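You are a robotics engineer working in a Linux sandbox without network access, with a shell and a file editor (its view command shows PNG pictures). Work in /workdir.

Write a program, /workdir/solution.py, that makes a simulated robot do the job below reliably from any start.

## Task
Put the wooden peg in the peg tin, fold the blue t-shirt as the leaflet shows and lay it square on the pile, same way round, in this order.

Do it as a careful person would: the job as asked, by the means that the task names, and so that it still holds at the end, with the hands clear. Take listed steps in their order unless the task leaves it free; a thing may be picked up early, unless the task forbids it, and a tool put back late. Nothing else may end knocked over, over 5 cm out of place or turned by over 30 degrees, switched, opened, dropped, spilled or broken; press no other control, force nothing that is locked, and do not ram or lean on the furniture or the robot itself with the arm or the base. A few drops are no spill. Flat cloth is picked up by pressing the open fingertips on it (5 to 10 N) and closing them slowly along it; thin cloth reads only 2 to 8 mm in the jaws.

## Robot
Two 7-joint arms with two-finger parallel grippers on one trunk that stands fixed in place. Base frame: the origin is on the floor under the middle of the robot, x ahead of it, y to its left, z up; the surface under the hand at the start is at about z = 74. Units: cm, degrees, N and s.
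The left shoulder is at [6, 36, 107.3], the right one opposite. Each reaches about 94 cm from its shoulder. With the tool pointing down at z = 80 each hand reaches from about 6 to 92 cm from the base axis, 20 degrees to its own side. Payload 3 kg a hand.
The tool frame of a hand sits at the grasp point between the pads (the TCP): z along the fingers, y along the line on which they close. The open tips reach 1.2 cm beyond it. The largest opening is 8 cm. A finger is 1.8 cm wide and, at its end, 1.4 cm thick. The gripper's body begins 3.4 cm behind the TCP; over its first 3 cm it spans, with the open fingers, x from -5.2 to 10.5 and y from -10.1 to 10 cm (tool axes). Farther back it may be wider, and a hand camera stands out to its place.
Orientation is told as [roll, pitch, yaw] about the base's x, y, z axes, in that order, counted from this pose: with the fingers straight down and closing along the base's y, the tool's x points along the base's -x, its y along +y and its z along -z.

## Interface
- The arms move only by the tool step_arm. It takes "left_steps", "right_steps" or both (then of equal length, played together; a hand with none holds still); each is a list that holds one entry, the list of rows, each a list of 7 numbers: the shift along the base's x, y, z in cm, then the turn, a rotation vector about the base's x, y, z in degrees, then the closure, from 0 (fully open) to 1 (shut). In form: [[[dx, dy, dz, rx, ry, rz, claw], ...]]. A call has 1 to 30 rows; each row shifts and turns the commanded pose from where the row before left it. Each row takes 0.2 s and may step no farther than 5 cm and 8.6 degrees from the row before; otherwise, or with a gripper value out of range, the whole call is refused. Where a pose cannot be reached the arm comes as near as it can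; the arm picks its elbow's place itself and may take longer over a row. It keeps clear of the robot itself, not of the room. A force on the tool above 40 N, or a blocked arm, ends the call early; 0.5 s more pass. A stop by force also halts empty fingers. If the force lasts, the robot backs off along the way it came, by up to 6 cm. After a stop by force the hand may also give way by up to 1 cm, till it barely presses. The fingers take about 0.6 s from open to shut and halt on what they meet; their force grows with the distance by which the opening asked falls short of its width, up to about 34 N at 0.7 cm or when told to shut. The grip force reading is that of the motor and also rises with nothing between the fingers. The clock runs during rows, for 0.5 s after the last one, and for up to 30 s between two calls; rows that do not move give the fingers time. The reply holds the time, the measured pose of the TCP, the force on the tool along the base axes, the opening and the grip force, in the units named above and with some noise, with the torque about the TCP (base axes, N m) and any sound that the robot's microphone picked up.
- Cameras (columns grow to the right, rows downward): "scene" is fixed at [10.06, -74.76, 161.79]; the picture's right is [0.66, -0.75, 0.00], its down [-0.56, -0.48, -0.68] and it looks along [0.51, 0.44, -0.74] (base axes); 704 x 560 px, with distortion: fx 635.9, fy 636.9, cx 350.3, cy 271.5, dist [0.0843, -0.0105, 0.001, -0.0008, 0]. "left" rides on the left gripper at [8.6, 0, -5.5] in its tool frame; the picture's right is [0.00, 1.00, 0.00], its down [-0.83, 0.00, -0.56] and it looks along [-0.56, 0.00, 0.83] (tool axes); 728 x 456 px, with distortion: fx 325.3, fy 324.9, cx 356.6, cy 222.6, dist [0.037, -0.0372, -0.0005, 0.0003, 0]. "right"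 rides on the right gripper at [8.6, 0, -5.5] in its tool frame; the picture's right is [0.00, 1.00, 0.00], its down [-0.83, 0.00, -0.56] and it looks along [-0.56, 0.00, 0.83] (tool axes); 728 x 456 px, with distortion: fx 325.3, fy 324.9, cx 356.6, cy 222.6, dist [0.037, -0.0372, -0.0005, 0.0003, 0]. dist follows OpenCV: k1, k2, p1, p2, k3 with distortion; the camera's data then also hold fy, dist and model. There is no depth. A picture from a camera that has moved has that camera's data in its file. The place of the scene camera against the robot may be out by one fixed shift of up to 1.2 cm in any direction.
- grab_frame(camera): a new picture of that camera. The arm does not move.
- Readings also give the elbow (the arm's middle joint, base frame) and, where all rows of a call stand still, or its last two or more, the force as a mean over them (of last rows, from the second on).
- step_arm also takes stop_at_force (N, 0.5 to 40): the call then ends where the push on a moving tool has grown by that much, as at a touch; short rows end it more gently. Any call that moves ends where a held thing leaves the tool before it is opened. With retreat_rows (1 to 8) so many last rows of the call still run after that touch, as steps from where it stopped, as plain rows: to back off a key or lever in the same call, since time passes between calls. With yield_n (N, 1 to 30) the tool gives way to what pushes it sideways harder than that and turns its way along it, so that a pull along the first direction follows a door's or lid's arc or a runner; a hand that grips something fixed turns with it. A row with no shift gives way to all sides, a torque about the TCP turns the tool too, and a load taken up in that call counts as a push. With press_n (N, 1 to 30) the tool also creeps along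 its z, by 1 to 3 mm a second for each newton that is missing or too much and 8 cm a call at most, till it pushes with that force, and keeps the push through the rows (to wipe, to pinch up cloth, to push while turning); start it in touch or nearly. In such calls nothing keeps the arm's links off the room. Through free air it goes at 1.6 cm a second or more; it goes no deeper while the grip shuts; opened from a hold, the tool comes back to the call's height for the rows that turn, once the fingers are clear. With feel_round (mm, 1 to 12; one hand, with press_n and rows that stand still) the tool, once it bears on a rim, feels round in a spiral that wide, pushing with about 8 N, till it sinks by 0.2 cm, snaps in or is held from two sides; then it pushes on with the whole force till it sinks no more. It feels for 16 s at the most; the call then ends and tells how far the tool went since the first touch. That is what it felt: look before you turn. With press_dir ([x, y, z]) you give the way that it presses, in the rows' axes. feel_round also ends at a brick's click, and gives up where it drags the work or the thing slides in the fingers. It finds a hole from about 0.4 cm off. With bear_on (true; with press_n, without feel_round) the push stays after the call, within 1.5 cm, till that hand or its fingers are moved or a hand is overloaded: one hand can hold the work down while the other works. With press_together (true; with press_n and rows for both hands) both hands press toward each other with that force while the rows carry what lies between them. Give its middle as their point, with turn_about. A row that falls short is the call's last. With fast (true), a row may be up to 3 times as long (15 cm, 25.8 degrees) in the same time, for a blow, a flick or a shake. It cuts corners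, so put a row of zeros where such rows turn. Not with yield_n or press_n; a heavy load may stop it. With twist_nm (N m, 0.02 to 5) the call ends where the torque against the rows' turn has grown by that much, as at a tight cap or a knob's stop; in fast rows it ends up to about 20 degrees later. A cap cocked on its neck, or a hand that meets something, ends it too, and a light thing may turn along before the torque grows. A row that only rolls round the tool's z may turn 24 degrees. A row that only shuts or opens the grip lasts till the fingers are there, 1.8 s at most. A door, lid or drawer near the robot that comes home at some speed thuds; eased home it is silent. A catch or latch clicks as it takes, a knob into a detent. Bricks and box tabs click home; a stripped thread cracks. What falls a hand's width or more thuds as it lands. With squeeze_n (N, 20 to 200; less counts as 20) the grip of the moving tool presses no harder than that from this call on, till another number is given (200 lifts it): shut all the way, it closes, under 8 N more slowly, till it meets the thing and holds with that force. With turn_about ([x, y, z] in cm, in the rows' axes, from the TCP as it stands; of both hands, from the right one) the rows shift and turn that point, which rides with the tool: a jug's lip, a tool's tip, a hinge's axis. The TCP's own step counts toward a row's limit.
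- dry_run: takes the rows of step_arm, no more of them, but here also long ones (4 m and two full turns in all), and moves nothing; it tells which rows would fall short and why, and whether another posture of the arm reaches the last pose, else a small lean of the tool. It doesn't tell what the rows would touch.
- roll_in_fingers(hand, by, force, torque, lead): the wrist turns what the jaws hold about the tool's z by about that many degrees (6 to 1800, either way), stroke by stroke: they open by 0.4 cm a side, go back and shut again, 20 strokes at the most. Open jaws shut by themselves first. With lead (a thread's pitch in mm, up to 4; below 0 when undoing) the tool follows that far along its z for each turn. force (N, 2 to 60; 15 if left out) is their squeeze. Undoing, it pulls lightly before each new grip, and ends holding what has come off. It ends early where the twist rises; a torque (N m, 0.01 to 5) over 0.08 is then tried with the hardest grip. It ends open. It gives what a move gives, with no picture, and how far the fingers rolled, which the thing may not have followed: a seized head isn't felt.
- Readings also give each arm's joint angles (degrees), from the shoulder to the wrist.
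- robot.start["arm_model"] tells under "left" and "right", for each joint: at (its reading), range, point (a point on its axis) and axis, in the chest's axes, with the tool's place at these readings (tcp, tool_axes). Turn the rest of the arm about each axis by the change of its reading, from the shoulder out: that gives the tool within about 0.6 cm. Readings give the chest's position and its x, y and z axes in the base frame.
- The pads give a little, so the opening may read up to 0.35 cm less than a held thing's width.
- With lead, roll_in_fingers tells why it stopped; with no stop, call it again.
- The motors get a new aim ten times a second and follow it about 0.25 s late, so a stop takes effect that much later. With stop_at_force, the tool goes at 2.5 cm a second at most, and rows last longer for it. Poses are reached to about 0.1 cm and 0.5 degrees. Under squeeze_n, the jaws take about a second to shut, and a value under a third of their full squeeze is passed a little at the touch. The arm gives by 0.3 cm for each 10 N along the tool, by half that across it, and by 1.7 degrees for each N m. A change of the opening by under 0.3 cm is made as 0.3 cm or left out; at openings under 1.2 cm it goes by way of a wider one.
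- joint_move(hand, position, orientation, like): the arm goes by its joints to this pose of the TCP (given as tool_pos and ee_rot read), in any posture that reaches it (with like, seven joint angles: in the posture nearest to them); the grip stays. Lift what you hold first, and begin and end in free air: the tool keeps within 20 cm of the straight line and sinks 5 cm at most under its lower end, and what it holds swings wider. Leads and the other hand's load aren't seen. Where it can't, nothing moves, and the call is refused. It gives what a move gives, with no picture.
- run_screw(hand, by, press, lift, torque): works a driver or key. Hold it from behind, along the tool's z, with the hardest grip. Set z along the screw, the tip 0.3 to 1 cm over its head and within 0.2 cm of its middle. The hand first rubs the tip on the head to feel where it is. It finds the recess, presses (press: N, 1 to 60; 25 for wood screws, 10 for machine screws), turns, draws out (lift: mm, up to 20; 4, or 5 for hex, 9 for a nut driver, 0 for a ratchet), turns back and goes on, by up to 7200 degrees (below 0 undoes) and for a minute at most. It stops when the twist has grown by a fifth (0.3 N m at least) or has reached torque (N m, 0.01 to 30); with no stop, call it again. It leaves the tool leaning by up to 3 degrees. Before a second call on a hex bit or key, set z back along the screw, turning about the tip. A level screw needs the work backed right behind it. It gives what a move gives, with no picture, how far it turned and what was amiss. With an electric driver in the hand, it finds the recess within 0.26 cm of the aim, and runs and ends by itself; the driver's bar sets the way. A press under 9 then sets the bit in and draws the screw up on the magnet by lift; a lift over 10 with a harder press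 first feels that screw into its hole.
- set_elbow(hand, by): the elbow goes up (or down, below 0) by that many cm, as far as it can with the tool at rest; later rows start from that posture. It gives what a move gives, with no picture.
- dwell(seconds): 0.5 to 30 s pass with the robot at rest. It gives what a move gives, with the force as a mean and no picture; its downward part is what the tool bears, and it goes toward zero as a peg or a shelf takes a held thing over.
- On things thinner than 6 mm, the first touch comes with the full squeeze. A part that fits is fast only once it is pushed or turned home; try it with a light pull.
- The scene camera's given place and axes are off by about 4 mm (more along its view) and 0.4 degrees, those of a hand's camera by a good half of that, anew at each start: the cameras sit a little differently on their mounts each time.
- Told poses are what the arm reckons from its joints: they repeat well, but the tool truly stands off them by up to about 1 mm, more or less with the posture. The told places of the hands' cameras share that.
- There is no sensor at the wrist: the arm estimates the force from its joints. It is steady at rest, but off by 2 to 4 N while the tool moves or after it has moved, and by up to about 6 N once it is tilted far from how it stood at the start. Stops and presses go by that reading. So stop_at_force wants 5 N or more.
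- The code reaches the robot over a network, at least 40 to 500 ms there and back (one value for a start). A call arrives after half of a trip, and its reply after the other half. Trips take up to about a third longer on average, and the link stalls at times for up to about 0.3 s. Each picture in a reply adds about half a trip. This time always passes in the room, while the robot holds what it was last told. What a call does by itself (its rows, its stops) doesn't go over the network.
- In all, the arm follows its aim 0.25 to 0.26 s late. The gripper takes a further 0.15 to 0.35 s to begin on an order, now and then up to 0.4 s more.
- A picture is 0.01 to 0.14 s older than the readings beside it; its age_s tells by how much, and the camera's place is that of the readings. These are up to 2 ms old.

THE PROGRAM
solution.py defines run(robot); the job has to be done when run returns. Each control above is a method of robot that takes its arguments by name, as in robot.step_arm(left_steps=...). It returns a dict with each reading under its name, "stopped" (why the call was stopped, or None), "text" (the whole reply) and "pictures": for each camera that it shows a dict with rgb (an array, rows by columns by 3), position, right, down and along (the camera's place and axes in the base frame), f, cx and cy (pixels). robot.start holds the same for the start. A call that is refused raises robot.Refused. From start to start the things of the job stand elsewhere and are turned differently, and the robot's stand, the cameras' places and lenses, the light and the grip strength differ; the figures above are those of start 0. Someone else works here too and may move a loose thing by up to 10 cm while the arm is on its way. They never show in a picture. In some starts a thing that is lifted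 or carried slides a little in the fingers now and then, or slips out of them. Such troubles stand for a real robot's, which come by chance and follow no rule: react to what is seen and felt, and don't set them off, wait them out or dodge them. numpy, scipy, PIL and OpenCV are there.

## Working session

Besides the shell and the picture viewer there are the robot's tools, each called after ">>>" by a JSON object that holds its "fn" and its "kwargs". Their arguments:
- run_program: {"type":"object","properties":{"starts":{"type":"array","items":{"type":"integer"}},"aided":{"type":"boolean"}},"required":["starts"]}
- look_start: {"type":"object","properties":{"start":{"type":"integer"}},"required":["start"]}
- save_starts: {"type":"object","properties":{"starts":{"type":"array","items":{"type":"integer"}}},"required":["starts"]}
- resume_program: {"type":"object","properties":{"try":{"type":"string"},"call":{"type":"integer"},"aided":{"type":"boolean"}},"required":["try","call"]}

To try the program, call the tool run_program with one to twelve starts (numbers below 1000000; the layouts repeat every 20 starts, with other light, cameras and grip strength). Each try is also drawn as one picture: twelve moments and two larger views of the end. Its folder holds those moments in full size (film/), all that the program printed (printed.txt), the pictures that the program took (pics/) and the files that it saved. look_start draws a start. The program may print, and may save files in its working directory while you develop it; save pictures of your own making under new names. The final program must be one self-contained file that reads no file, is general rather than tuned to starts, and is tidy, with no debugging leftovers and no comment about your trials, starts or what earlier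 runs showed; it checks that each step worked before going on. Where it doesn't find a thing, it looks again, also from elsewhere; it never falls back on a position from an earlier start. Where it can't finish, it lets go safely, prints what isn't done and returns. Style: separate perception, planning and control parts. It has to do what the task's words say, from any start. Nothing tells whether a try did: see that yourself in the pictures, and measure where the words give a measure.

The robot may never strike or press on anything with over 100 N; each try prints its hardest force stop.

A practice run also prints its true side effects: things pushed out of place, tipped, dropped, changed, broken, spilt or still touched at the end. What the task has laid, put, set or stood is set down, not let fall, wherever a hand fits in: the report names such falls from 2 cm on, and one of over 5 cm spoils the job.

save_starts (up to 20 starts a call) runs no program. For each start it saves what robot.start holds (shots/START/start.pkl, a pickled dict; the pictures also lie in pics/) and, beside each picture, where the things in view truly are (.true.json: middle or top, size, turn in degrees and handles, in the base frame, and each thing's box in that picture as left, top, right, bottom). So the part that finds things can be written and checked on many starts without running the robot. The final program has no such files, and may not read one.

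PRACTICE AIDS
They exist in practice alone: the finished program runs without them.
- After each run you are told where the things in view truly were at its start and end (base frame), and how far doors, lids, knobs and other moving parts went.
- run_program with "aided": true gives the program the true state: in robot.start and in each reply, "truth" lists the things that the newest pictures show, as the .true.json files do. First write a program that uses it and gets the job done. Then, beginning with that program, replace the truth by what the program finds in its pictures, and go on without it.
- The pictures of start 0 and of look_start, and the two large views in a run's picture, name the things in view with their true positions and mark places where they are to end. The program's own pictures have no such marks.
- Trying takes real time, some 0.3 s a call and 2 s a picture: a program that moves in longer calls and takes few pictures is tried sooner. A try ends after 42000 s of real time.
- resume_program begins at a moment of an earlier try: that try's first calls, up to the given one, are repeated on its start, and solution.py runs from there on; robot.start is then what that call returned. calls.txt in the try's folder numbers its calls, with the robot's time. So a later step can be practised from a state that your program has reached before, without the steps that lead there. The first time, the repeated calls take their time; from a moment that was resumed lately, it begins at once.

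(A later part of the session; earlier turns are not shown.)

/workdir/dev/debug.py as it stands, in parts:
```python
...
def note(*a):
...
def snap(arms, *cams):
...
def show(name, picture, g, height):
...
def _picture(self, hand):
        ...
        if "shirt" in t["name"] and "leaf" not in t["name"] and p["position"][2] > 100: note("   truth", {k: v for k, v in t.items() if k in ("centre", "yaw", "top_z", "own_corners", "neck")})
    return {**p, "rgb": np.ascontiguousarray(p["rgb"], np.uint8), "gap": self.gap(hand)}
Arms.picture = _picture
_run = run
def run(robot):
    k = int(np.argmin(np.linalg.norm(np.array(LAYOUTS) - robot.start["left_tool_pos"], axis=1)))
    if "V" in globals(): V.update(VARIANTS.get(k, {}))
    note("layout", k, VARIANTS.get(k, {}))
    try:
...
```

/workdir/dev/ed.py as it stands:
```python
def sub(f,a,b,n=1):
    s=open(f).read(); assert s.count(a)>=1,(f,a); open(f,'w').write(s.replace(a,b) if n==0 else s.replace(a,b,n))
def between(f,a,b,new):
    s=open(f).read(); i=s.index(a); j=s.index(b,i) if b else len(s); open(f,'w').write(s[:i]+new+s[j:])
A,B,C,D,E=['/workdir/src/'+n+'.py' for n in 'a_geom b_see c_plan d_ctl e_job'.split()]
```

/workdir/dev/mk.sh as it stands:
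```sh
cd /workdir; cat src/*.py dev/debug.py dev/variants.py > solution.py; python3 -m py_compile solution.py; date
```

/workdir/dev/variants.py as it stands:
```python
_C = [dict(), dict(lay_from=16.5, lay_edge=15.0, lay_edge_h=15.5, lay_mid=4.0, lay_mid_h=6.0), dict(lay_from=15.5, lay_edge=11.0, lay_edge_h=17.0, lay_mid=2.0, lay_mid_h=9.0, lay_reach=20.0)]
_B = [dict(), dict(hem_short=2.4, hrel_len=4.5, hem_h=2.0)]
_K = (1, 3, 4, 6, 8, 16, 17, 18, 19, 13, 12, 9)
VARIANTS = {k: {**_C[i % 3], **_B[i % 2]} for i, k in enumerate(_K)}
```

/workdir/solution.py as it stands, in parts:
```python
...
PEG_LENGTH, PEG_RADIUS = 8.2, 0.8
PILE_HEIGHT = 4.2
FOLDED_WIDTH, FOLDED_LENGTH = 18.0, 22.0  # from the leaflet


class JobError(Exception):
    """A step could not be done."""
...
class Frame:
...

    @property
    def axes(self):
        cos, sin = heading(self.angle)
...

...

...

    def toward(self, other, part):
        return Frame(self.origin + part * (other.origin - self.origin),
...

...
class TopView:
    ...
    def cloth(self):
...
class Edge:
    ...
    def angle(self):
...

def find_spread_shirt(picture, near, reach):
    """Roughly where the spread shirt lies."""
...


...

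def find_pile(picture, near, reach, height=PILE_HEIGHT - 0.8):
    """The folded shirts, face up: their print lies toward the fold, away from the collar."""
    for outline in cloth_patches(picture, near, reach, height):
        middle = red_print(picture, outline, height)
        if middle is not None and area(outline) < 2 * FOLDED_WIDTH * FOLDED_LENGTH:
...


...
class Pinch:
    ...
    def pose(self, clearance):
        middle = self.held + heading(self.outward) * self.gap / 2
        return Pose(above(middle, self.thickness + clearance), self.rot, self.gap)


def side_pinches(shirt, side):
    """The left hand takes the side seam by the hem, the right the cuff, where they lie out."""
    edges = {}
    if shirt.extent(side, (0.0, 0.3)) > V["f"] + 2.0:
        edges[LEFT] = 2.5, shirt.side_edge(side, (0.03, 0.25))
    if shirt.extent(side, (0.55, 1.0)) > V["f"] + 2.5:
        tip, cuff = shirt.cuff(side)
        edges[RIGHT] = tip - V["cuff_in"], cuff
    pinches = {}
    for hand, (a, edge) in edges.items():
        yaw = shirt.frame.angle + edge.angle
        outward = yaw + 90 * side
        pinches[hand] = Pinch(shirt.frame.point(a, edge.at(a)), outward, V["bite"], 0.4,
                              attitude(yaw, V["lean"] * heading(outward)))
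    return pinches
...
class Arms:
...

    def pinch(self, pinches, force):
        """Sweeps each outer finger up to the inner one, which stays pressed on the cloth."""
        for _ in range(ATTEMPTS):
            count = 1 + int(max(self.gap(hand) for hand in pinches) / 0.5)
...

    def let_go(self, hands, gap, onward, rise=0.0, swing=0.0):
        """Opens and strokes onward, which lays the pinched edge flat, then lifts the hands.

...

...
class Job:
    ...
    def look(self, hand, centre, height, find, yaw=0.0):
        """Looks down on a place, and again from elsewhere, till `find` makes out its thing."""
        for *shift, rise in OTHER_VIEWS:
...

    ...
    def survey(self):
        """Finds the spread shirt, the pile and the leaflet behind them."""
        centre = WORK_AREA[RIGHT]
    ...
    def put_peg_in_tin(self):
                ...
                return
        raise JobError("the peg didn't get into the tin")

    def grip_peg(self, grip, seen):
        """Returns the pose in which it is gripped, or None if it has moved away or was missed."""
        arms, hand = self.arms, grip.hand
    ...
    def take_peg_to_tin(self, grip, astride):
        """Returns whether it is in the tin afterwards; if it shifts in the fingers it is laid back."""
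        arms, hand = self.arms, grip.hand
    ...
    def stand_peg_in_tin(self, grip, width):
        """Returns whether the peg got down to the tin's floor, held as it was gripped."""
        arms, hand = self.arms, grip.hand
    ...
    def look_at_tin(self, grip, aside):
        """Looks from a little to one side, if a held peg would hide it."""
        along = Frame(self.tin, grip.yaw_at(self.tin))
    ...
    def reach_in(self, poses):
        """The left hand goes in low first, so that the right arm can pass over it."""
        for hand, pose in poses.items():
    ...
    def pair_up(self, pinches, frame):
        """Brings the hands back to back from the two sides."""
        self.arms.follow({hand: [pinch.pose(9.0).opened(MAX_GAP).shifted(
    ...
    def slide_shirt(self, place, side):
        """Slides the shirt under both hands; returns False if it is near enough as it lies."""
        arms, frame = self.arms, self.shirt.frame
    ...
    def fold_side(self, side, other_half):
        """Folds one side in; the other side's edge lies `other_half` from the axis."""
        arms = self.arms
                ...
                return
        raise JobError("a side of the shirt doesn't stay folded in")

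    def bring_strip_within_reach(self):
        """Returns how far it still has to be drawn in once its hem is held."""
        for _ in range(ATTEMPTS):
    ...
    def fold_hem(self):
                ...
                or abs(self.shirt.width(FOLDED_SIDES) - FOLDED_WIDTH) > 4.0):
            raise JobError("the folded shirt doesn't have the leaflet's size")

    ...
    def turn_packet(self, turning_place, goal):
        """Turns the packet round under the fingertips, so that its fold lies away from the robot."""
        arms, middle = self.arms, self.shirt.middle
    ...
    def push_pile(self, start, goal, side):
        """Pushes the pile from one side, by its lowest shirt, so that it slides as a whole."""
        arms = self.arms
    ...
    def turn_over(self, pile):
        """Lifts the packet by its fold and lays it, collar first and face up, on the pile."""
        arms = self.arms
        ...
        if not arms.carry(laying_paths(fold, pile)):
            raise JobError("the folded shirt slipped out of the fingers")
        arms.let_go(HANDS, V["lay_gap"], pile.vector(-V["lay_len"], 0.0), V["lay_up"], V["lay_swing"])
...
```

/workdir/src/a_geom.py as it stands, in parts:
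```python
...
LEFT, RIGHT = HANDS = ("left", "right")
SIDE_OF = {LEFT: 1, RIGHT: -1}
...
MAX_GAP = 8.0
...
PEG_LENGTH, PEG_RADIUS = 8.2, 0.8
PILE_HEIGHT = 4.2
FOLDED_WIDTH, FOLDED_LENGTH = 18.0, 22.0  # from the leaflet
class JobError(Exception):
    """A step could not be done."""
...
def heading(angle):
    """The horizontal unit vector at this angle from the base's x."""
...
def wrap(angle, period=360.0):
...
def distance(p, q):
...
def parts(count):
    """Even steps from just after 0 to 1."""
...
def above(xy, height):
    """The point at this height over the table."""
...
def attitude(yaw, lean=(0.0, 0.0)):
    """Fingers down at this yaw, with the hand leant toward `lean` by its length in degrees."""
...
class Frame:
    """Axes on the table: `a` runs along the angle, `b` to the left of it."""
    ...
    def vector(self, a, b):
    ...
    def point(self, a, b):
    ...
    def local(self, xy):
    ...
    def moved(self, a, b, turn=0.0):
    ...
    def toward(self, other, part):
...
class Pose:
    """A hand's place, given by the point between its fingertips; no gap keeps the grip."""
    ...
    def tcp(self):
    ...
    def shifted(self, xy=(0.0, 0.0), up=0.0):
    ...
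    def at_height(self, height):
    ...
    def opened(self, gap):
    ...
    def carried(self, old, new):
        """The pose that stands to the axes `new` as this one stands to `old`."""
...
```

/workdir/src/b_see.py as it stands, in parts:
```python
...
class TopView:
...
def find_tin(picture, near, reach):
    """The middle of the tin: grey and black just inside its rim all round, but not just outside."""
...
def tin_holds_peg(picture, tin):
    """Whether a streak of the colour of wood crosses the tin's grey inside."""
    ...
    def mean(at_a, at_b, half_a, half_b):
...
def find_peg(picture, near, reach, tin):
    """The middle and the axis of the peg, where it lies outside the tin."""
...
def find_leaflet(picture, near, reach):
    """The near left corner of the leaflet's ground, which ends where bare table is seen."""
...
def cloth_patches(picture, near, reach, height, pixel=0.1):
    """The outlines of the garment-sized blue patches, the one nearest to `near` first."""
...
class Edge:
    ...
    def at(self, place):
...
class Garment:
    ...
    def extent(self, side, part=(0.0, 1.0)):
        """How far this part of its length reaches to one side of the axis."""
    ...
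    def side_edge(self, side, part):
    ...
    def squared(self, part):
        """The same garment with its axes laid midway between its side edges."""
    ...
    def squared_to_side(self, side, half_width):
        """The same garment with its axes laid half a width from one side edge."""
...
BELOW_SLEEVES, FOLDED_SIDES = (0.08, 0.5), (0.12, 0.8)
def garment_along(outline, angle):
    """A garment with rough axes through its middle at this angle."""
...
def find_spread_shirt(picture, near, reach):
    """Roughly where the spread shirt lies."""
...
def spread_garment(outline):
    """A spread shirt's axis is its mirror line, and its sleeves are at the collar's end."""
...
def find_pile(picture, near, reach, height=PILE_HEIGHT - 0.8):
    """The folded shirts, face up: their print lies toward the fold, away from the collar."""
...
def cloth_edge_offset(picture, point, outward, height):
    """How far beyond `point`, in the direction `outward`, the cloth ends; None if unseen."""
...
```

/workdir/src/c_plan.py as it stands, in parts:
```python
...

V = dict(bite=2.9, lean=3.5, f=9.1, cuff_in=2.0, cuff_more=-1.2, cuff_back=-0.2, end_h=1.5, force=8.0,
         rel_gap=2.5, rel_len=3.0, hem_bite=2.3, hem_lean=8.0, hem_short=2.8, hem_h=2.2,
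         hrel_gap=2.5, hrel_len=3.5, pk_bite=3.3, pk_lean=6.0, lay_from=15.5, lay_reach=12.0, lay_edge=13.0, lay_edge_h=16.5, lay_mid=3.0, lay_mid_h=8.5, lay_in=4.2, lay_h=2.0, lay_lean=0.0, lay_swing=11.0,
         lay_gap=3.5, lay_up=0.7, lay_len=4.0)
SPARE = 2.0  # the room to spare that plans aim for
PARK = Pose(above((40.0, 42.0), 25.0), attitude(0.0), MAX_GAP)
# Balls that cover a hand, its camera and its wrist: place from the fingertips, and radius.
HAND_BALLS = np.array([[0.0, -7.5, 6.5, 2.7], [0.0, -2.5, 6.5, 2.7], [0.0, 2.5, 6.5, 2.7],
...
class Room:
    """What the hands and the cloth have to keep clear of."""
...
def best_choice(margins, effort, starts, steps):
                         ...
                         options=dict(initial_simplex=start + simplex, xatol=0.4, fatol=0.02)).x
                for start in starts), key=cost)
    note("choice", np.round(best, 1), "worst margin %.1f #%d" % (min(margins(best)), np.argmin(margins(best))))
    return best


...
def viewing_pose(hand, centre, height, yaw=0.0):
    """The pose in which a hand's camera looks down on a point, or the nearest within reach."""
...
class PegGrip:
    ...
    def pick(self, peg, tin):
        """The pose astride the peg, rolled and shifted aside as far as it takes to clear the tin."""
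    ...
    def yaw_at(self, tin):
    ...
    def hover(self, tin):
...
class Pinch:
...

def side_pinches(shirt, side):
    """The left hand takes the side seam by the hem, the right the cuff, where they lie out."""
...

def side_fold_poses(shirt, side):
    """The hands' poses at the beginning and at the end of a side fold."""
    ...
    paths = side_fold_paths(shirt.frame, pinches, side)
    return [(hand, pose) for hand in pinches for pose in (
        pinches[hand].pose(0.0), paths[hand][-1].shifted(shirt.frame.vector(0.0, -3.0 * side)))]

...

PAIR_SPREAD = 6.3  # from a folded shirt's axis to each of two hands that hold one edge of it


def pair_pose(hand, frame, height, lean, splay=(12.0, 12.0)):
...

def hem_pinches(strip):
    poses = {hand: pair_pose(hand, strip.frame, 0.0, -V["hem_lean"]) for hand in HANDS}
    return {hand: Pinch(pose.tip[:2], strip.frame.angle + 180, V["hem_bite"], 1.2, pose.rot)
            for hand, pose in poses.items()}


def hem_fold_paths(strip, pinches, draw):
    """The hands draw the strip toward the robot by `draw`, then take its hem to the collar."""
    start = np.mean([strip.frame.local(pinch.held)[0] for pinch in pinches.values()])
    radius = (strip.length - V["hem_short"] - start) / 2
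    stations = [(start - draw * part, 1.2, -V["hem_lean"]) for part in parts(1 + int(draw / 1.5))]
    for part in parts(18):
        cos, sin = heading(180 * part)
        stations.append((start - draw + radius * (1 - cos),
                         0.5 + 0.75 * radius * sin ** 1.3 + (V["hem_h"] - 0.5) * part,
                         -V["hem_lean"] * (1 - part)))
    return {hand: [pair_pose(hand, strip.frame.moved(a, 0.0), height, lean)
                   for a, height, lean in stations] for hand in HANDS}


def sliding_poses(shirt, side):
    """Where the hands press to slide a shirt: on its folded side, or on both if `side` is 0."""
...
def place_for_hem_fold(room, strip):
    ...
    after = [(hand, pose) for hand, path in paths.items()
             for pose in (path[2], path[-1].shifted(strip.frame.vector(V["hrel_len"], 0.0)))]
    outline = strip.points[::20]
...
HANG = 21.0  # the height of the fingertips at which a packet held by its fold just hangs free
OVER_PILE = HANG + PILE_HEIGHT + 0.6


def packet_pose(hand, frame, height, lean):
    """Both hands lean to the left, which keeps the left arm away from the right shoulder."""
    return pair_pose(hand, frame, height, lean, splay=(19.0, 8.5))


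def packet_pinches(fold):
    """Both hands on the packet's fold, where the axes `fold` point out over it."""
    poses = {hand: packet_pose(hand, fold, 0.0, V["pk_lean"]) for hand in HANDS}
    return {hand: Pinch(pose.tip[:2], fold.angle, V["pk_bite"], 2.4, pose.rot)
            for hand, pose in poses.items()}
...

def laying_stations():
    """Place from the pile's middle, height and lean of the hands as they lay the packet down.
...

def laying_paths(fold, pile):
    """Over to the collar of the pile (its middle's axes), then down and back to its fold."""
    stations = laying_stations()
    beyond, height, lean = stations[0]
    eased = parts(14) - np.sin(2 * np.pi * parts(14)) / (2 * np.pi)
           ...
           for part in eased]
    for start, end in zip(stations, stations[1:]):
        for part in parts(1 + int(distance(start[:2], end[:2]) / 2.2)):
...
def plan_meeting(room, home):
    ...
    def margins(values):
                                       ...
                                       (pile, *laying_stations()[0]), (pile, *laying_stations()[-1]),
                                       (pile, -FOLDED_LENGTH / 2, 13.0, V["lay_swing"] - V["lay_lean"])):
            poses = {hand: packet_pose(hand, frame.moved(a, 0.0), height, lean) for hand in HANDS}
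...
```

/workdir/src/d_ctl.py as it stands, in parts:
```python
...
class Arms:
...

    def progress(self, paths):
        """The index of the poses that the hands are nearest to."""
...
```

```bash
cd /workdir; cp -r src src_018; (cd dev; python3 - <<'X'
from ed import *
import re
for f in (B,C):
    s=open(f).read(); s=re.sub(r'(?m)^ +note\(.*\n','',s); open(f,'w').write(s)
between(C,'V = dict(','SPARE = ','')
sub(C,'''PARK = Pose(above((40.0, 42.0), 25.0), attitude(0.0), MAX_GAP)
''','''PARK = Pose(above((40.0, 42.0), 25.0), attitude(0.0), MAX_GAP)  # the left hand, out of the view
# From here the left arm reaches across, in a posture with its elbow away from the right arm.
ENTRY = Pose(above((39.0, 9.0), 15.0), attitude(0.0))
ENTRY_JOINTS = [12.0, 15.0, 28.0, 142.0, -20.0, 28.0, 58.0]
''')
sub(C,'''                for start in starts), key=cost)
''','''                for start in starts), key=cost)
    if min(margins(best)) < -SPARE:
        raise JobError("there is no room to work within reach of both hands")
''')
between(C,'def side_pinches(','def side_fold_poses(','''# The left hand works at the hem and the right at the sleeve. The shirt is folded a little wider
# at the sleeves, since that half ends on top and has to cover the other.
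CREASE = {LEFT: FOLDED_WIDTH / 2 + 0.1, RIGHT: FOLDED_WIDTH / 2 + 1.0}
SIDE_LEAN = {LEFT: 2.0, RIGHT: 3.5}  # brings the outer finger down to the table
SIDE_STROKE, HEM_STROKE = 3.0, 3.5   # how far the opened fingers go on, to lay an edge flat


def side_pinches(shirt, side):
    """The left hand takes the side seam by the hem, the right the cuff, where they lie out."""
    edges = {}
    if shirt.extent(side, (0.0, 0.3)) > CREASE[LEFT] + 2.0:
        edges[LEFT] = 2.5, shirt.side_edge(side, (0.03, 0.25))
    if shirt.extent(side, (0.55, 1.0)) > CREASE[RIGHT] + 2.0:
        tip, cuff = shirt.cuff(side)
        edges[RIGHT] = tip - 2.0, cuff
    pinches = {}
    for hand, (a, edge) in edges.items():
        yaw = shirt.frame.angle + edge.angle
        outward = yaw + 90 * side
        pinches[hand] = Pinch(shirt.frame.point(a, edge.at(a)), outward, bite=2.9, thickness=0.4,
                              rot=attitude(yaw, SIDE_LEAN[hand] * heading(outward)))
    return pinches


def side_fold_paths(frame, pinches, side):
    """Arches that take the pinched edges to their mirror images in the crease."""
    paths = {}
    for hand, pinch in pinches.items():
        a, b = frame.local(pinch.held)
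        crease = side * CREASE[hand]
        slant = wrap(pinch.outward - 90 - frame.angle, 180.0)
        paths[hand] = []
        for part in parts(12):
            cos, sin = heading(180 * part)
            tip = above(frame.point(a, crease + (b - crease) * cos),
                        0.3 + 0.8 * abs(b - crease) * sin + 1.2 * part)
            lean = SIDE_LEAN[hand] * (1 - part) * heading(pinch.outward)
            paths[hand].append(Pose(tip, attitude(frame.angle + slant * cos, lean)))
    return paths


''')
sub(C,'''    return [(hand, pose) for hand in pinches for pose in (
        pinches[hand].pose(0.0), paths[hand][-1].shifted(shirt.frame.vector(0.0, -3.0 * side)))]''',
'''    stroke = shirt.frame.vector(0.0, -SIDE_STROKE * side)
    return [(hand, pose) for hand in pinches
            for pose in (pinches[hand].pose(0.0), paths[hand][-1].shifted(stroke))]''')
sub(C,'''hold one edge of it
''','''hold one edge of it
HEM_LEAN = 8.0
''')
between(C,'def hem_pinches(','def sliding_poses(','''def hem_pinches(strip):
    poses = {hand: pair_pose(hand, strip.frame, 0.0, -HEM_LEAN) for hand in HANDS}
    return {hand: Pinch(pose.tip[:2], strip.frame.angle + 180, bite=2.3, thickness=1.2, rot=pose.rot)
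            for hand, pose in poses.items()}


def hem_fold_paths(strip, pinches, draw):
    """The hands draw the strip toward the robot by `draw`, then take its hem to the collar."""
    start = np.mean([strip.frame.local(pinch.held)[0] for pinch in pinches.values()])
    radius = (strip.length - pinches[LEFT].bite - 0.5 - start) / 2
    stations = [(start - draw * part, 1.2, -HEM_LEAN) for part in parts(1 + int(draw / 1.5))]
    for part in parts(18):
        cos, sin = heading(180 * part)
        stations.append((start - draw + radius * (1 - cos),
                         0.5 + 0.75 * radius * sin ** 1.3 + 1.7 * part, -HEM_LEAN * (1 - part)))
    return {hand: [pair_pose(hand, strip.frame.moved(a, 0.0), height, lean)
                   for a, height, lean in stations] for hand in HANDS}


''')
sub(C,'V["hrel_len"]','HEM_STROKE')
sub(C,'''OVER_PILE = HANG + PILE_HEIGHT + 0.6
''','''OVER_PILE = HANG + PILE_HEIGHT + 0.6
PACKET_BITE, PACKET_LEAN = 3.3, 6.0
# Place from the pile's middle, height and lean of the hands as they lay the packet down. Its free
# end first hangs down behind the pile and is then drawn over the edge, so that it trails.
LAYING = np.array([(15.5, OVER_PILE, -12.0), (13.0, PILE_HEIGHT + 16.5, -12.0),
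                   (3.0, PILE_HEIGHT + 8.5, -12.0), (4.2 - FOLDED_LENGTH / 2, PILE_HEIGHT + 2.0, 0.0)])
RELEASE_SWING = 11.0
''')
sub(C,'V["pk_bite"], 2.4, pose.rot','PACKET_BITE, thickness=2.4, rot=pose.rot')
sub(C,'V["pk_bite"]','PACKET_BITE',0); sub(C,'V["pk_lean"]','PACKET_LEAN',0)
between(C,'def laying_stations(','def laying_paths(','')
sub(C,'''    stations = laying_stations()
    beyond, height, lean = stations[0]''','''    beyond, height, lean = LAYING[0]''')
sub(C,'zip(stations, stations[1:])','zip(LAYING, LAYING[1:])')
sub(C,'laying_stations()','LAYING',0)
sub(C,'V["lay_swing"] - V["lay_lean"]','RELEASE_SWING')

sub(D,'''    def progress(self, paths):''','''    def take_posture(self, hand, pose, joints):
        """Goes to a pose in the posture nearest to these joint angles, if the way is free."""
        try:
            self.readings.update(self.robot.joint_move(
                hand=hand, position=pose.tcp.tolist(), like=joints,
                orientation=pose.rot.as_euler("xyz", degrees=True).tolist()))
        except self.robot.Refused:
            self.follow({hand: [pose]})
        self.check_arrived({hand: [pose]})

    def progress(self, paths):''')
X
); cat > src/e_job.py <<'X'
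# ----------------------------------------------------------------- the job

# Other places to look from when a thing isn't seen: shifts along x and y, and up.
OTHER_VIEWS = ((0.0, 0.0, 0.0), (7.0, 0.0, 8.0), (-6.0, -9.0, 4.0), (4.0, 9.0, 4.0))
WORK_AREA = {LEFT: np.array([49.0, 14.0]), RIGHT: np.array([50.0, -32.0])}
ASLANT = 60.0  # the yaw at which the right hand looks at things close to its shoulder


class Job:
    """The steps of the job, and what is known of the things between them."""

    def __init__(self, arms):
        self.arms = arms
        self.tin = self.room = self.shirt = self.pile = self.home = None

    # Looking

    def look(self, hand, centre, height, find, yaw=0.0):
        """Looks down on a place, and again from elsewhere, till `find` makes out its thing."""
        for *shift, rise in OTHER_VIEWS:
            pose = viewing_pose(hand, centre + shift, height + rise, yaw)
            if self.arms.holds(hand):
                self.arms.carry({hand: [pose]})
            else:
                self.arms.follow({LEFT: [PARK], hand: [pose.opened(MAX_GAP)]})
            try:
                return find(self.arms.picture(hand))
            except NotSeen as error:
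                failure = error
        raise failure

    def look_squarely(self, centre, height, find, yaw=0.0, beyond=0.0):
        """Measures a garment from above its middle, following it if it lies elsewhere."""
        for _ in range(ATTEMPTS):
            garment = self.look(RIGHT, centre + beyond * heading(yaw), height,
                                lambda picture: find(picture, centre), yaw)
            if distance(garment.middle.origin, centre) < 4.0:
                break
            centre = garment.middle.origin
        return garment

    def look_at_long_shirt(self, frame, side, half_width):
        """Measures the shirt while a side is spread, with its axis taken from one side's edge."""
        def find(picture, near):
            outline = cloth_patches(picture, near, 41.0, 0.5)[0]
            return garment_along(outline, frame.angle).squared_to_side(side, half_width)

        self.shirt = self.look_squarely(frame.point(self.shirt.length / 2, 0.0), 48.0, find)

    def look_at_strip(self, frame):
        self.shirt = self.look_squarely(
            frame.point(self.shirt.length / 2, 0.0), 48.0,
            lambda picture, near: find_folded(picture, near, frame.angle, 41.0, 0.7))

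    def look_at_packet(self, middle, yaw=0.0):
        self.shirt = self.look_squarely(
            middle.origin, 38.0,
            lambda picture, near: find_folded(picture, near, middle.angle, 32.0, 1.3), yaw)
        if not has_folded_size(self.shirt, 4.0):
            raise JobError("the folded shirt doesn't have the leaflet's size")

    def look_at_pile(self, centre, height, yaw=0.0):
        self.pile = self.look_squarely(
            centre, 42.0, lambda picture, near: find_pile(picture, near, 30.0, height), yaw, 5.0)

    def survey(self):
        """Finds the spread shirt, the pile and the leaflet behind them."""
        centre = WORK_AREA[RIGHT]

        def find(picture):
            pile = find_pile(picture, centre, 55.0, PILE_HEIGHT)
            return (find_spread_shirt(picture, centre, 55.0), pile,
                    find_leaflet(picture, pile.middle.origin + [30.0, 15.0], (20.0, 45.0)))

        shirt, self.pile, leaflet = self.look(RIGHT, centre, 58.0, find)
        self.shirt = self.look_squarely(shirt, 50.0, lambda picture, near: spread_garment(
            cloth_patches(picture, near, 42.0, 0.3)[0]))
        self.room = Room(self.tin, leaflet, self.shirt.outline[:, 0].min())

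    # The peg

    def put_peg_in_tin(self):
        centre = WORK_AREA[LEFT]
        for _ in range(2 * ATTEMPTS):
            self.arms.follow({hand: [viewing_pose(hand, WORK_AREA[hand], 50.0)] for hand in HANDS})
            self.tin = self.look(LEFT, centre, 50.0, lambda picture: find_tin(picture, centre, 38.0))
            peg = self.look(LEFT, centre, 50.0,
                            lambda picture: find_peg(picture, centre, 36.0, self.tin))
            grip = plan_peg_grip(peg, self.tin)
            astride = self.grip_peg(grip, peg)
            if astride and self.take_peg_to_tin(grip, astride):
                return
        raise JobError("the peg didn't get into the tin")

    def grip_peg(self, grip, seen):
        """Returns the pose in which it is gripped, or None if it has moved away or was missed."""
        arms, hand = self.arms, grip.hand
        peg = self.look(hand, seen.origin, 26.0,
                        lambda picture: find_peg(picture, seen.origin, 18.0, self.tin))
        astride = grip.pick(peg, self.tin)
        arms.follow({hand: [astride.at_height(8.0)]})
        try:
            now = find_peg(arms.picture(hand), peg.origin, 8.0, self.tin)
        except NotSeen:
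            return None
        if distance(now.origin, peg.origin) > 1.3 or abs(wrap(now.angle - peg.angle, 180.0)) > 12:
            return None
        arms.feel_along({hand: [astride]}, 8.0)
        arms.set_gap((hand,), 0.0)
        if abs(arms.gap(hand) - 2 * PEG_RADIUS) < 0.7:
            return astride
        self.release_peg(hand)
        return None

    def take_peg_to_tin(self, grip, astride):
        """Returns whether it is in the tin afterwards; if it shifts in the fingers it is laid back."""
        arms, hand = self.arms, grip.hand
        width = arms.gap(hand)
        if not arms.carry({hand: [astride.at_height(11.0).opened(0.0)]}, 2.0):
            return False
        if not self.stand_peg_in_tin(grip, width) and arms.holds(hand):
            path = laying_back_path(astride)
            arms.carry({hand: [arms.pose(hand).at_height(13.0), path[0].at_height(13.0)]})
            arms.feel_along({hand: path}, 12.0)
        self.release_peg(hand)
        self.look_at_tin(grip, 0.0)
        return tin_holds_peg(arms.picture(hand), self.tin)

    def stand_peg_in_tin(self, grip, width):
        """Returns whether the peg got down to the tin's floor, held as it was gripped."""
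        arms, hand = self.arms, grip.hand
        for _ in range(ATTEMPTS):
            arms.carry({hand: [grip.hover(self.tin)]})
            if abs(arms.gap(hand) - width) > 0.1:
                return False
            try:
                self.tin = find_tin(arms.picture(hand), self.tin, 2.5)
            except NotSeen:
                self.look_at_tin(grip, 7.0)
                continue
            entry, standing = grip.put(self.tin, 3.0), grip.put(self.tin, 0.0)
            arms.feel_along({hand: [entry.shifted(up=2.5), entry, standing]}, 7.0)
            return arms.pose(hand).height < standing.height + 1.3
        return False

    def look_at_tin(self, grip, aside):
        """Looks from a little to one side, if a held peg would hide it."""
        along = Frame(self.tin, grip.yaw_at(self.tin))
        self.tin = self.look(grip.hand, along.point(0.0, aside * SIDE_OF[grip.hand]), 26.0,
                             lambda picture: find_tin(picture, self.tin, 13.0), along.angle)

    def release_peg(self, hand):
        self.arms.set_gap((hand,), 2 * PEG_RADIUS + 1.0)
        self.arms.follow({hand: [self.arms.pose(hand).shifted(up=up) for up in (1.5, 9.0)]})

    # Handling cloth

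    def reach_in(self, poses):
        """The left hand goes in low first, so that the right arm can pass over it."""
        if LEFT in poses:
            self.arms.take_posture(LEFT, ENTRY, ENTRY_JOINTS)
        for hand, pose in poses.items():
            self.arms.follow({hand: [pose.at_height(11.0), pose]})

    def pair_up(self, pinches, frame):
        """Brings the hands back to back from the two sides."""
        self.arms.take_posture(LEFT, ENTRY, ENTRY_JOINTS)
        self.arms.follow({hand: [pinch.pose(9.0).opened(MAX_GAP).shifted(
            frame.vector(0.0, 6.0 * SIDE_OF[hand]) - 5.0 * heading(pinch.outward))]
            for hand, pinch in pinches.items()})

    def part_hands(self):
        self.arms.follow({LEFT: [self.arms.pose(LEFT).shifted((0.0, 14.0), 6.0)]})

    def aim(self, pinches, abreast):
        """Corrects pinches by a close look, both alike for hands that are to stay abreast.

        Returns None if the cloth's edge isn't there.
        """
        arms = self.arms
        arms.follow({hand: [pinch.pose(2.5).opened(MAX_GAP)] for hand, pinch in pinches.items()})
        offsets = [cloth_edge_offset(arms.picture(hand), pinch.edge, pinch.outward, pinch.thickness / 2)
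                   for hand, pinch in pinches.items()]
        if None in offsets:
            return None
        return {hand: pinch.moved_out(np.mean(offsets) if abreast else offset)
                for (hand, pinch), offset in zip(pinches.items(), offsets)}

    def take(self, pinches, abreast, attempt):
        """Pinches the cloth, deeper with each attempt; returns the pinches as they were made.

        Returns None, with the hands empty and lifted, unless all of them got hold.
        """
        arms = self.arms
        aimed = self.aim({hand: replace(pinch, bite=pinch.bite + 0.4 * attempt)
                          for hand, pinch in pinches.items()}, abreast)
        if not aimed:
            arms.follow({hand: [pinch.pose(9.0)] for hand, pinch in pinches.items()})
            return None
        arms.follow({hand: pinch.descent() for hand, pinch in aimed.items()})
        arms.pinch(aimed)
        if all(pinch.has_hold(arms.gap(hand)) for hand, pinch in aimed.items()):
            return aimed
        arms.follow({hand: [arms.pose(hand).shifted(up=1.0)] for hand in aimed})
        arms.let_go(aimed, flattening_stroke(aimed))
        return None

    def carry_or_lay_back(self, paths, pinches, step):
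        """After a slip, takes what is still held back to where it lay, and returns False."""
        arms = self.arms
        if arms.carry(paths, step):
            return True
        arms.follow({hand: path[arms.progress(paths)::-1] for hand, path in paths.items()}, 3.0)
        arms.let_go(HANDS, flattening_stroke(pinches))
        return False

    def slide_shirt(self, place, side):
        """Slides the shirt under both hands; returns False if it is near enough as it lies."""
        arms, frame = self.arms, self.shirt.frame
        poses = sliding_poses(self.shirt, side)
        if all(distance(pose.carried(frame, place).tip, pose.tip) < 1.2 for pose in poses.values()):
            return False
        self.reach_in({hand: pose.at_height(4.0) for hand, pose in poses.items()})
        arms.follow({hand: [pose] for hand, pose in poses.items()})
        arms.press(HANDS, 7.0)
        arms.press_along({hand: [pose.carried(frame, frame.toward(place, part)) for part in parts(3)]
                          for hand, pose in poses.items()}, 5.0, 1.4, 3.0)
        arms.follow({hand: [arms.pose(hand).shifted(up=up) for up in (2.0, 9.0)] for hand in HANDS})
        return True

    # Folding

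    def fold_sides(self):
        self.survey()
        half_width = self.shirt.width(BELOW_SLEEVES) / 2
        side = first_side(self.room, self.shirt)
        self.fold_side(side, half_width)
        for _ in range(ATTEMPTS):
            place = place_for_side_fold(self.room, self.shirt, -side)
            if not self.slide_shirt(place, side):
                break
            self.look_at_long_shirt(place, -side, half_width)
        self.fold_side(-side, self.shirt.width(BELOW_SLEEVES) - half_width)
        self.shirt = self.shirt.squared(FOLDED_SIDES)

    def fold_side(self, side, other_half):
        """Folds one side in; the other side's edge lies `other_half` from the axis."""
        arms = self.arms
        for attempt in range(ATTEMPTS):
            frame, pinches = self.shirt.frame, side_pinches(self.shirt, side)
            self.reach_in({hand: pinch.pose(2.5).opened(MAX_GAP) for hand, pinch in pinches.items()})
            pinches = self.take(pinches, False, attempt)
            if pinches:
                paths = side_fold_paths(frame, pinches, side)
                if not arms.carry(paths, 3.0):
                    arms.follow({hand: paths[hand][arms.progress(paths):] for hand in paths}, 3.0)
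                arms.let_go(paths, frame.vector(0.0, -SIDE_STROKE * side))
            self.look_at_long_shirt(frame, -side, other_half)
            if not side_pinches(self.shirt, side):
                return
        raise JobError("a side of the shirt doesn't stay folded in")

    def bring_strip_within_reach(self):
        """Returns how far it still has to be drawn in once its hem is held."""
        for _ in range(ATTEMPTS):
            place, draw = place_for_hem_fold(self.room, self.shirt)
            if not self.slide_shirt(place, 0):
                break
            self.look_at_strip(place)
        return draw

    def fold_hem(self):
        for attempt in range(ATTEMPTS):
            draw = self.bring_strip_within_reach()
            strip = self.shirt
            self.pair_up(hem_pinches(strip), strip.frame)
            pinches = self.take(hem_pinches(strip), True, attempt)
            if pinches and self.carry_or_lay_back(hem_fold_paths(strip, pinches, draw), pinches, 3.5):
                break
            self.part_hands()
            self.look_at_strip(strip.frame)
        else:
            raise JobError("the fingers don't keep hold of the hem")
        self.arms.let_go(HANDS, strip.frame.vector(HEM_STROKE, 0.0))
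        self.part_hands()
        self.look_at_packet(strip.frame.moved(0.75 * strip.length - draw, 0.0))

    # Onto the pile

    def bring_pile_and_packet_together(self):
        meeting = plan_meeting(self.room, self.pile.middle)
        self.turn_packet(turning_place(self.room, meeting.packet.origin), meeting.packet)
        self.look_at_pile(self.pile.middle.origin, PILE_HEIGHT)
        self.home = self.pile.middle
        self.slide_pile(meeting.pile, -1, PILE_HEIGHT, ASLANT)
        self.look_at_packet(meeting.packet.moved(0.0, 0.0, 180.0), ASLANT)
        if not self.shirt.middle.moved(0.0, 0.0, 180.0).is_near(meeting.packet, 11.0, 25.0):
            raise JobError("the folded shirt didn't turn with the fingers")

    def turn_packet(self, turning_place, goal):
        """Turns the packet round under the fingertips, so that its fold lies away from the robot."""
        arms, middle = self.arms, self.shirt.middle
        yaw = middle.angle - 85.0
        turn = 1.04 * (goal.angle + 180.0 - middle.angle)  # the cloth lags behind the fingers
        pose = Pose(above(middle.origin, 1.6), attitude(yaw), MAX_GAP)
        arms.follow({RIGHT: [pose.at_height(12.0), pose.at_height(4.5), pose]})
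        arms.press((RIGHT,), 4.0, 6)
        path = [Pose(above(turning_place, 0.0), attitude(yaw + turn * part))
                for part in np.linspace(0, 1, 4)]
        arms.press_along({RIGHT: path + [replace(path[-1], tip=above(goal.origin, 0.0))]},
                         4.0, 2.0, 8.0)
        arms.follow({RIGHT: [arms.pose(RIGHT).shifted(up=up) for up in (1.5, 4.0, 12.0)]})

    def slide_pile(self, goal, side, height, yaw):
        """Pushes the pile from one side, by its lowest shirt, so that it slides as a whole."""
        arms = self.arms
        for _ in range(ATTEMPTS):
            ready = pushing_pose(self.pile.middle, side, 2.5)
            arms.follow({RIGHT: [ready.at_height(up) for up in (14.0, 4.0, 2.0, ready.height)]})
            way = pushing_way(self.pile.middle, goal, side)
            arms.feel_along({RIGHT: [pushing_pose(place, side) for place in way]}, 15.0, 4.0)
            away = goal.vector(0.0, 3.0 * side)
            arms.follow({RIGHT: [arms.pose(RIGHT).shifted(away, up) for up in (0.5, 13.0)]})
            self.look_at_pile(goal.origin, height, yaw)
            if self.pile.middle.is_near(goal, 3.0, 15.0):
                return
            astray, short = goal.local(self.pile.middle.origin)
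            if side * short < abs(astray):
                break
        raise JobError("the pile doesn't slide where it is pushed")

    def lay_packet_on_pile(self):
        """Lifts the packet by its fold and lays it, collar first and face up, on the pile."""
        arms, pile = self.arms, self.pile.middle
        for attempt in range(ATTEMPTS):
            fold = Frame(self.shirt.frame.origin, wrap(self.shirt.frame.angle + 180.0))
            self.pair_up(packet_pinches(fold), fold)
            pinches = self.take(packet_pinches(fold), True, attempt)
            if pinches and self.carry_or_lay_back(lifting_paths(fold), pinches, 4.8):
                break
            self.part_hands()
            self.look_at_packet(self.shirt.middle, ASLANT)
        else:
            raise JobError("the fingers don't keep hold of the folded shirt")
        if not arms.carry(laying_paths(fold, pile)):
            raise JobError("the folded shirt slipped out of the fingers")
        arms.let_go(HANDS, pile.vector(-4.0, 0.0), gap=3.5, rise=0.7, swing=RELEASE_SWING)
        self.part_hands()
        self.look_at_pile(pile.origin, PILE_HEIGHT + FOLDED_HEIGHT, ASLANT)

    def return_pile(self):
        self.slide_pile(self.home, 1, PILE_HEIGHT + FOLDED_HEIGHT, 0.0)

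    def check_pile(self):
        if not has_folded_size(self.pile, 2.5):
            raise JobError("the shirt stands out over the pile's edges")


def run(robot):
    job = Job(Arms(robot))
    steps = [(job.put_peg_in_tin, "peg in the tin"),
             (job.fold_sides, "sides folded in"),
             (job.fold_hem, "hem folded up"),
             (job.bring_pile_and_packet_together, "pile brought beside the shirt"),
             (job.lay_packet_on_pile, "shirt on the pile"),
             (job.return_pile, "pile back in its place"),
             (job.check_pile, "shirt square on the pile")]
    for index, (step, _) in enumerate(steps):
        try:
            step()
        except (JobError, robot.Refused) as error:
            print(f"Stopped: {error}. Not done: {', '.join(name for _, name in steps[index:])}.")
            job.arms.stand_down()
            return
    print("Done: the peg is in its tin and the folded t-shirt lies on the pile.")
X
grep -n 'V\[' src/*.py
```

```text
(no output)
```

```bash
cd /workdir; (cd dev; python3 - <<'X'
from ed import *
sub(A,'''PILE_HEIGHT = 4.2
FOLDED_WIDTH, FOLDED_LENGTH = 18.0, 22.0  # from the leaflet
''','''FOLDED_WIDTH, FOLDED_LENGTH = 18.0, 22.0  # from the leaflet
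FOLDED_HEIGHT = 2.1
PILE_HEIGHT = 2 * FOLDED_HEIGHT
''')
sub(A,'''    def toward(self, other, part):''','''    def is_near(self, other, shift, turn):
        return (distance(self.origin, other.origin) < shift
                and abs(wrap(self.angle - other.angle)) < turn)

    def toward(self, other, part):''')
sub(B,'''def find_spread_shirt(''','''def find_folded(picture, near, angle, reach, height):
    """The garment with straight sides that lies about there and at about this angle."""
    return garment_along(cloth_patches(picture, near, reach, height)[0], angle).squared(FOLDED_SIDES)


def has_folded_size(garment, tolerance):
    return (abs(garment.length - FOLDED_LENGTH) < tolerance
            and abs(garment.width(FOLDED_SIDES) - FOLDED_WIDTH) < tolerance)


def find_spread_shirt(''')
sub(B,'''def find_pile(picture, near, reach, height=PILE_HEIGHT - 0.8):''','''def find_pile(picture, near, reach, height):''')
sub(B,'''    for outline in cloth_patches(picture, near, reach, height):
        middle''','''    for outline in cloth_patches(picture, near, reach, height - 0.4 * FOLDED_HEIGHT):
        middle''')
between(C,'''    @property
    def least_gap(self):''','''    @property
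    def held(''','')
sub(C,'''        return Pose(above(middle, self.thickness + clearance), self.rot, self.gap)
''','''        return Pose(above(middle, self.thickness + clearance), self.rot, self.gap)

    def descent(self):
        return [self.pose(clearance) for clearance in (2.2, 1.8, 1.4, 0.8, 0.55 * (1 - self.thickness))]

    def moved_out(self, offset):
        return replace(self, edge=self.edge + offset * heading(self.outward))

    def has_hold(self, gap):
        """Whether shut fingers that read this gap have all the layers between them."""
        return 0.06 + 0.15 * self.thickness < gap < 1.5


def flattening_stroke(pinches):
    """The stroke that lays pinched edges back as they were."""
    return np.mean([pinch.edge - pinch.held for pinch in pinches.values()], axis=0)
''')
sub(D,'''    def pinch(self, pinches, force):
        """Sweeps each outer finger up to the inner one, which stays pressed on the cloth."""
''','''    def pinch(self, pinches, force=8.0):
        """Sweeps each outer finger up to the inner one, which stays pressed on the cloth."""
        self.press(pinches, force, 8)
''')
sub(D,'def let_go(self, hands, gap, onward, rise=0.0, swing=0.0):','def let_go(self, hands, onward, gap=2.5, rise=0.0, swing=0.0):')
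s=open('debug.py').read()
s=s.replace('''    return {**p, "rgb": np.ascontiguousarray(p["rgb"], np.uint8), "gap": self.gap(hand)}
''','''    self.last = {**p, "rgb": np.ascontiguousarray(p["rgb"], np.uint8), "gap": self.gap(hand)}
    return self.last
''')
s=s.replace('''_run = run
''','''def _after(owner, name, then):
    old = getattr(owner, name) if owner else globals()[name]
    def new(*a, **k):
        try: r = old(*a, **k)
        except JobError as e:
            note("ERROR in", name, e); raise
        then(r, *a); return r
    setattr(owner, name, new) if owner else globals().__setitem__(name, new)
_after(Job, "survey", lambda r, j: (show("flat", j.arms.last, j.shirt, 0.3), note(j.room, j.pile.middle)))
_after(Job, "look_at_long_shirt", lambda r, j, *a: show("side", j.arms.last, j.shirt, 0.5))
_after(Job, "look_at_strip", lambda r, j, *a: show("strip", j.arms.last, j.shirt, 0.7))
_after(Job, "look_at_packet", lambda r, j, *a: show("hem" if len(a) == 1 else "turned", j.arms.last, j.shirt, 1.3))
_after(Job, "look_at_pile", lambda r, j, c, h, yaw=0: (show("pile" if h < 5 else "laid" if yaw else "end", j.arms.last, j.pile, h - 0.84), h > 5 and snap(j.arms, "scene")))
_after(Job, "take", lambda r, *a: r or note("TAKE FAILED"))
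_after(Job, "carry_or_lay_back", lambda r, *a: r or note("SLIP"))
_after(Arms, "take_posture", lambda r, a, *b: note("posture", np.round(a.readings["left_joint angles"]), a.readings["stopped"]))
_after(None, "best_choice", lambda r, m, *a: note("choice", np.round(r, 1), "worst margin %.1f #%d" % (min(m(r)), np.argmin(m(r)))))
_after(None, "cloth_edge_offset", lambda r, *a: note("edge offset", r))
_after(None, "plan_meeting", lambda r, *a: note(r))
for _name in ("find_tin", "find_peg", "tin_holds_peg", "find_leaflet", "find_spread_shirt"):
    _after(None, _name, lambda r, *a, n=_name: note(n, r))
for _name in ("find_pile", "find_folded", "spread_garment", "laying_back_path"):
    _after(None, _name, lambda r, *a, n=_name: n[0] == "l" and note("LAY BACK"))
_run = run
''')
s=s.replace('''    if "V" in globals(): V.update(VARIANTS.get(k, {}))
''','''    globals().update(VARIANTS.get(k, {}))
''')
open('debug.py','w').write(s)
X
); echo 'VARIANTS = {}' > dev/variants.py; sh dev/mk.sh; python3 -m pyflakes solution.py 2>&1 | head; cat src/*.py | awk 'length>104' | head; cat dev/corners.py
```

```text
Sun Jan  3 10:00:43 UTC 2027
python3.13: No module named pyflakes
import sys,glob,re,numpy as np
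for pat in sys.argv[2:]:
  for d in sorted(glob.glob('runs/'+pat)):
    tr=None; out={}
    for l in open(d+'/log.txt'):
        if l.startswith('   truth') and 'own_corners' in l: tr=eval(l[9:])
        m=re.match(r'SHOW (\w+) \[(.*?)\] ang (\S+) len (\S+)',l)
        if m and m[1] in sys.argv[1].split(',') and tr:
            o=np.array(m[2].split(),float); a=np.radians(float(m[3])); R=np.array([[np.cos(a),np.sin(a)],[-np.sin(a),np.cos(a)]])
            z0=78.2 if m[1]=='laid' else 74
            f=lambda p,n=3: ','.join('%.1f'%x for x in [*(R@(np.array(p[:2])-o)),p[2]-z0][:n])
            out[m[1]]='%s hem %s %s cuf %s %s nk %s top %.1f'%(m[1][0],*[f(p) for p in tr['own_corners'][:2]],*[f(p,2) for p in tr['own_corners'][2:]],f(tr['neck'],2),tr['top_z']-z0)+(' c '+f(tr['centre'],2) if m[1]=='laid' else '')
    print(d.split('start')[1],' | '.join(out.values()))
```

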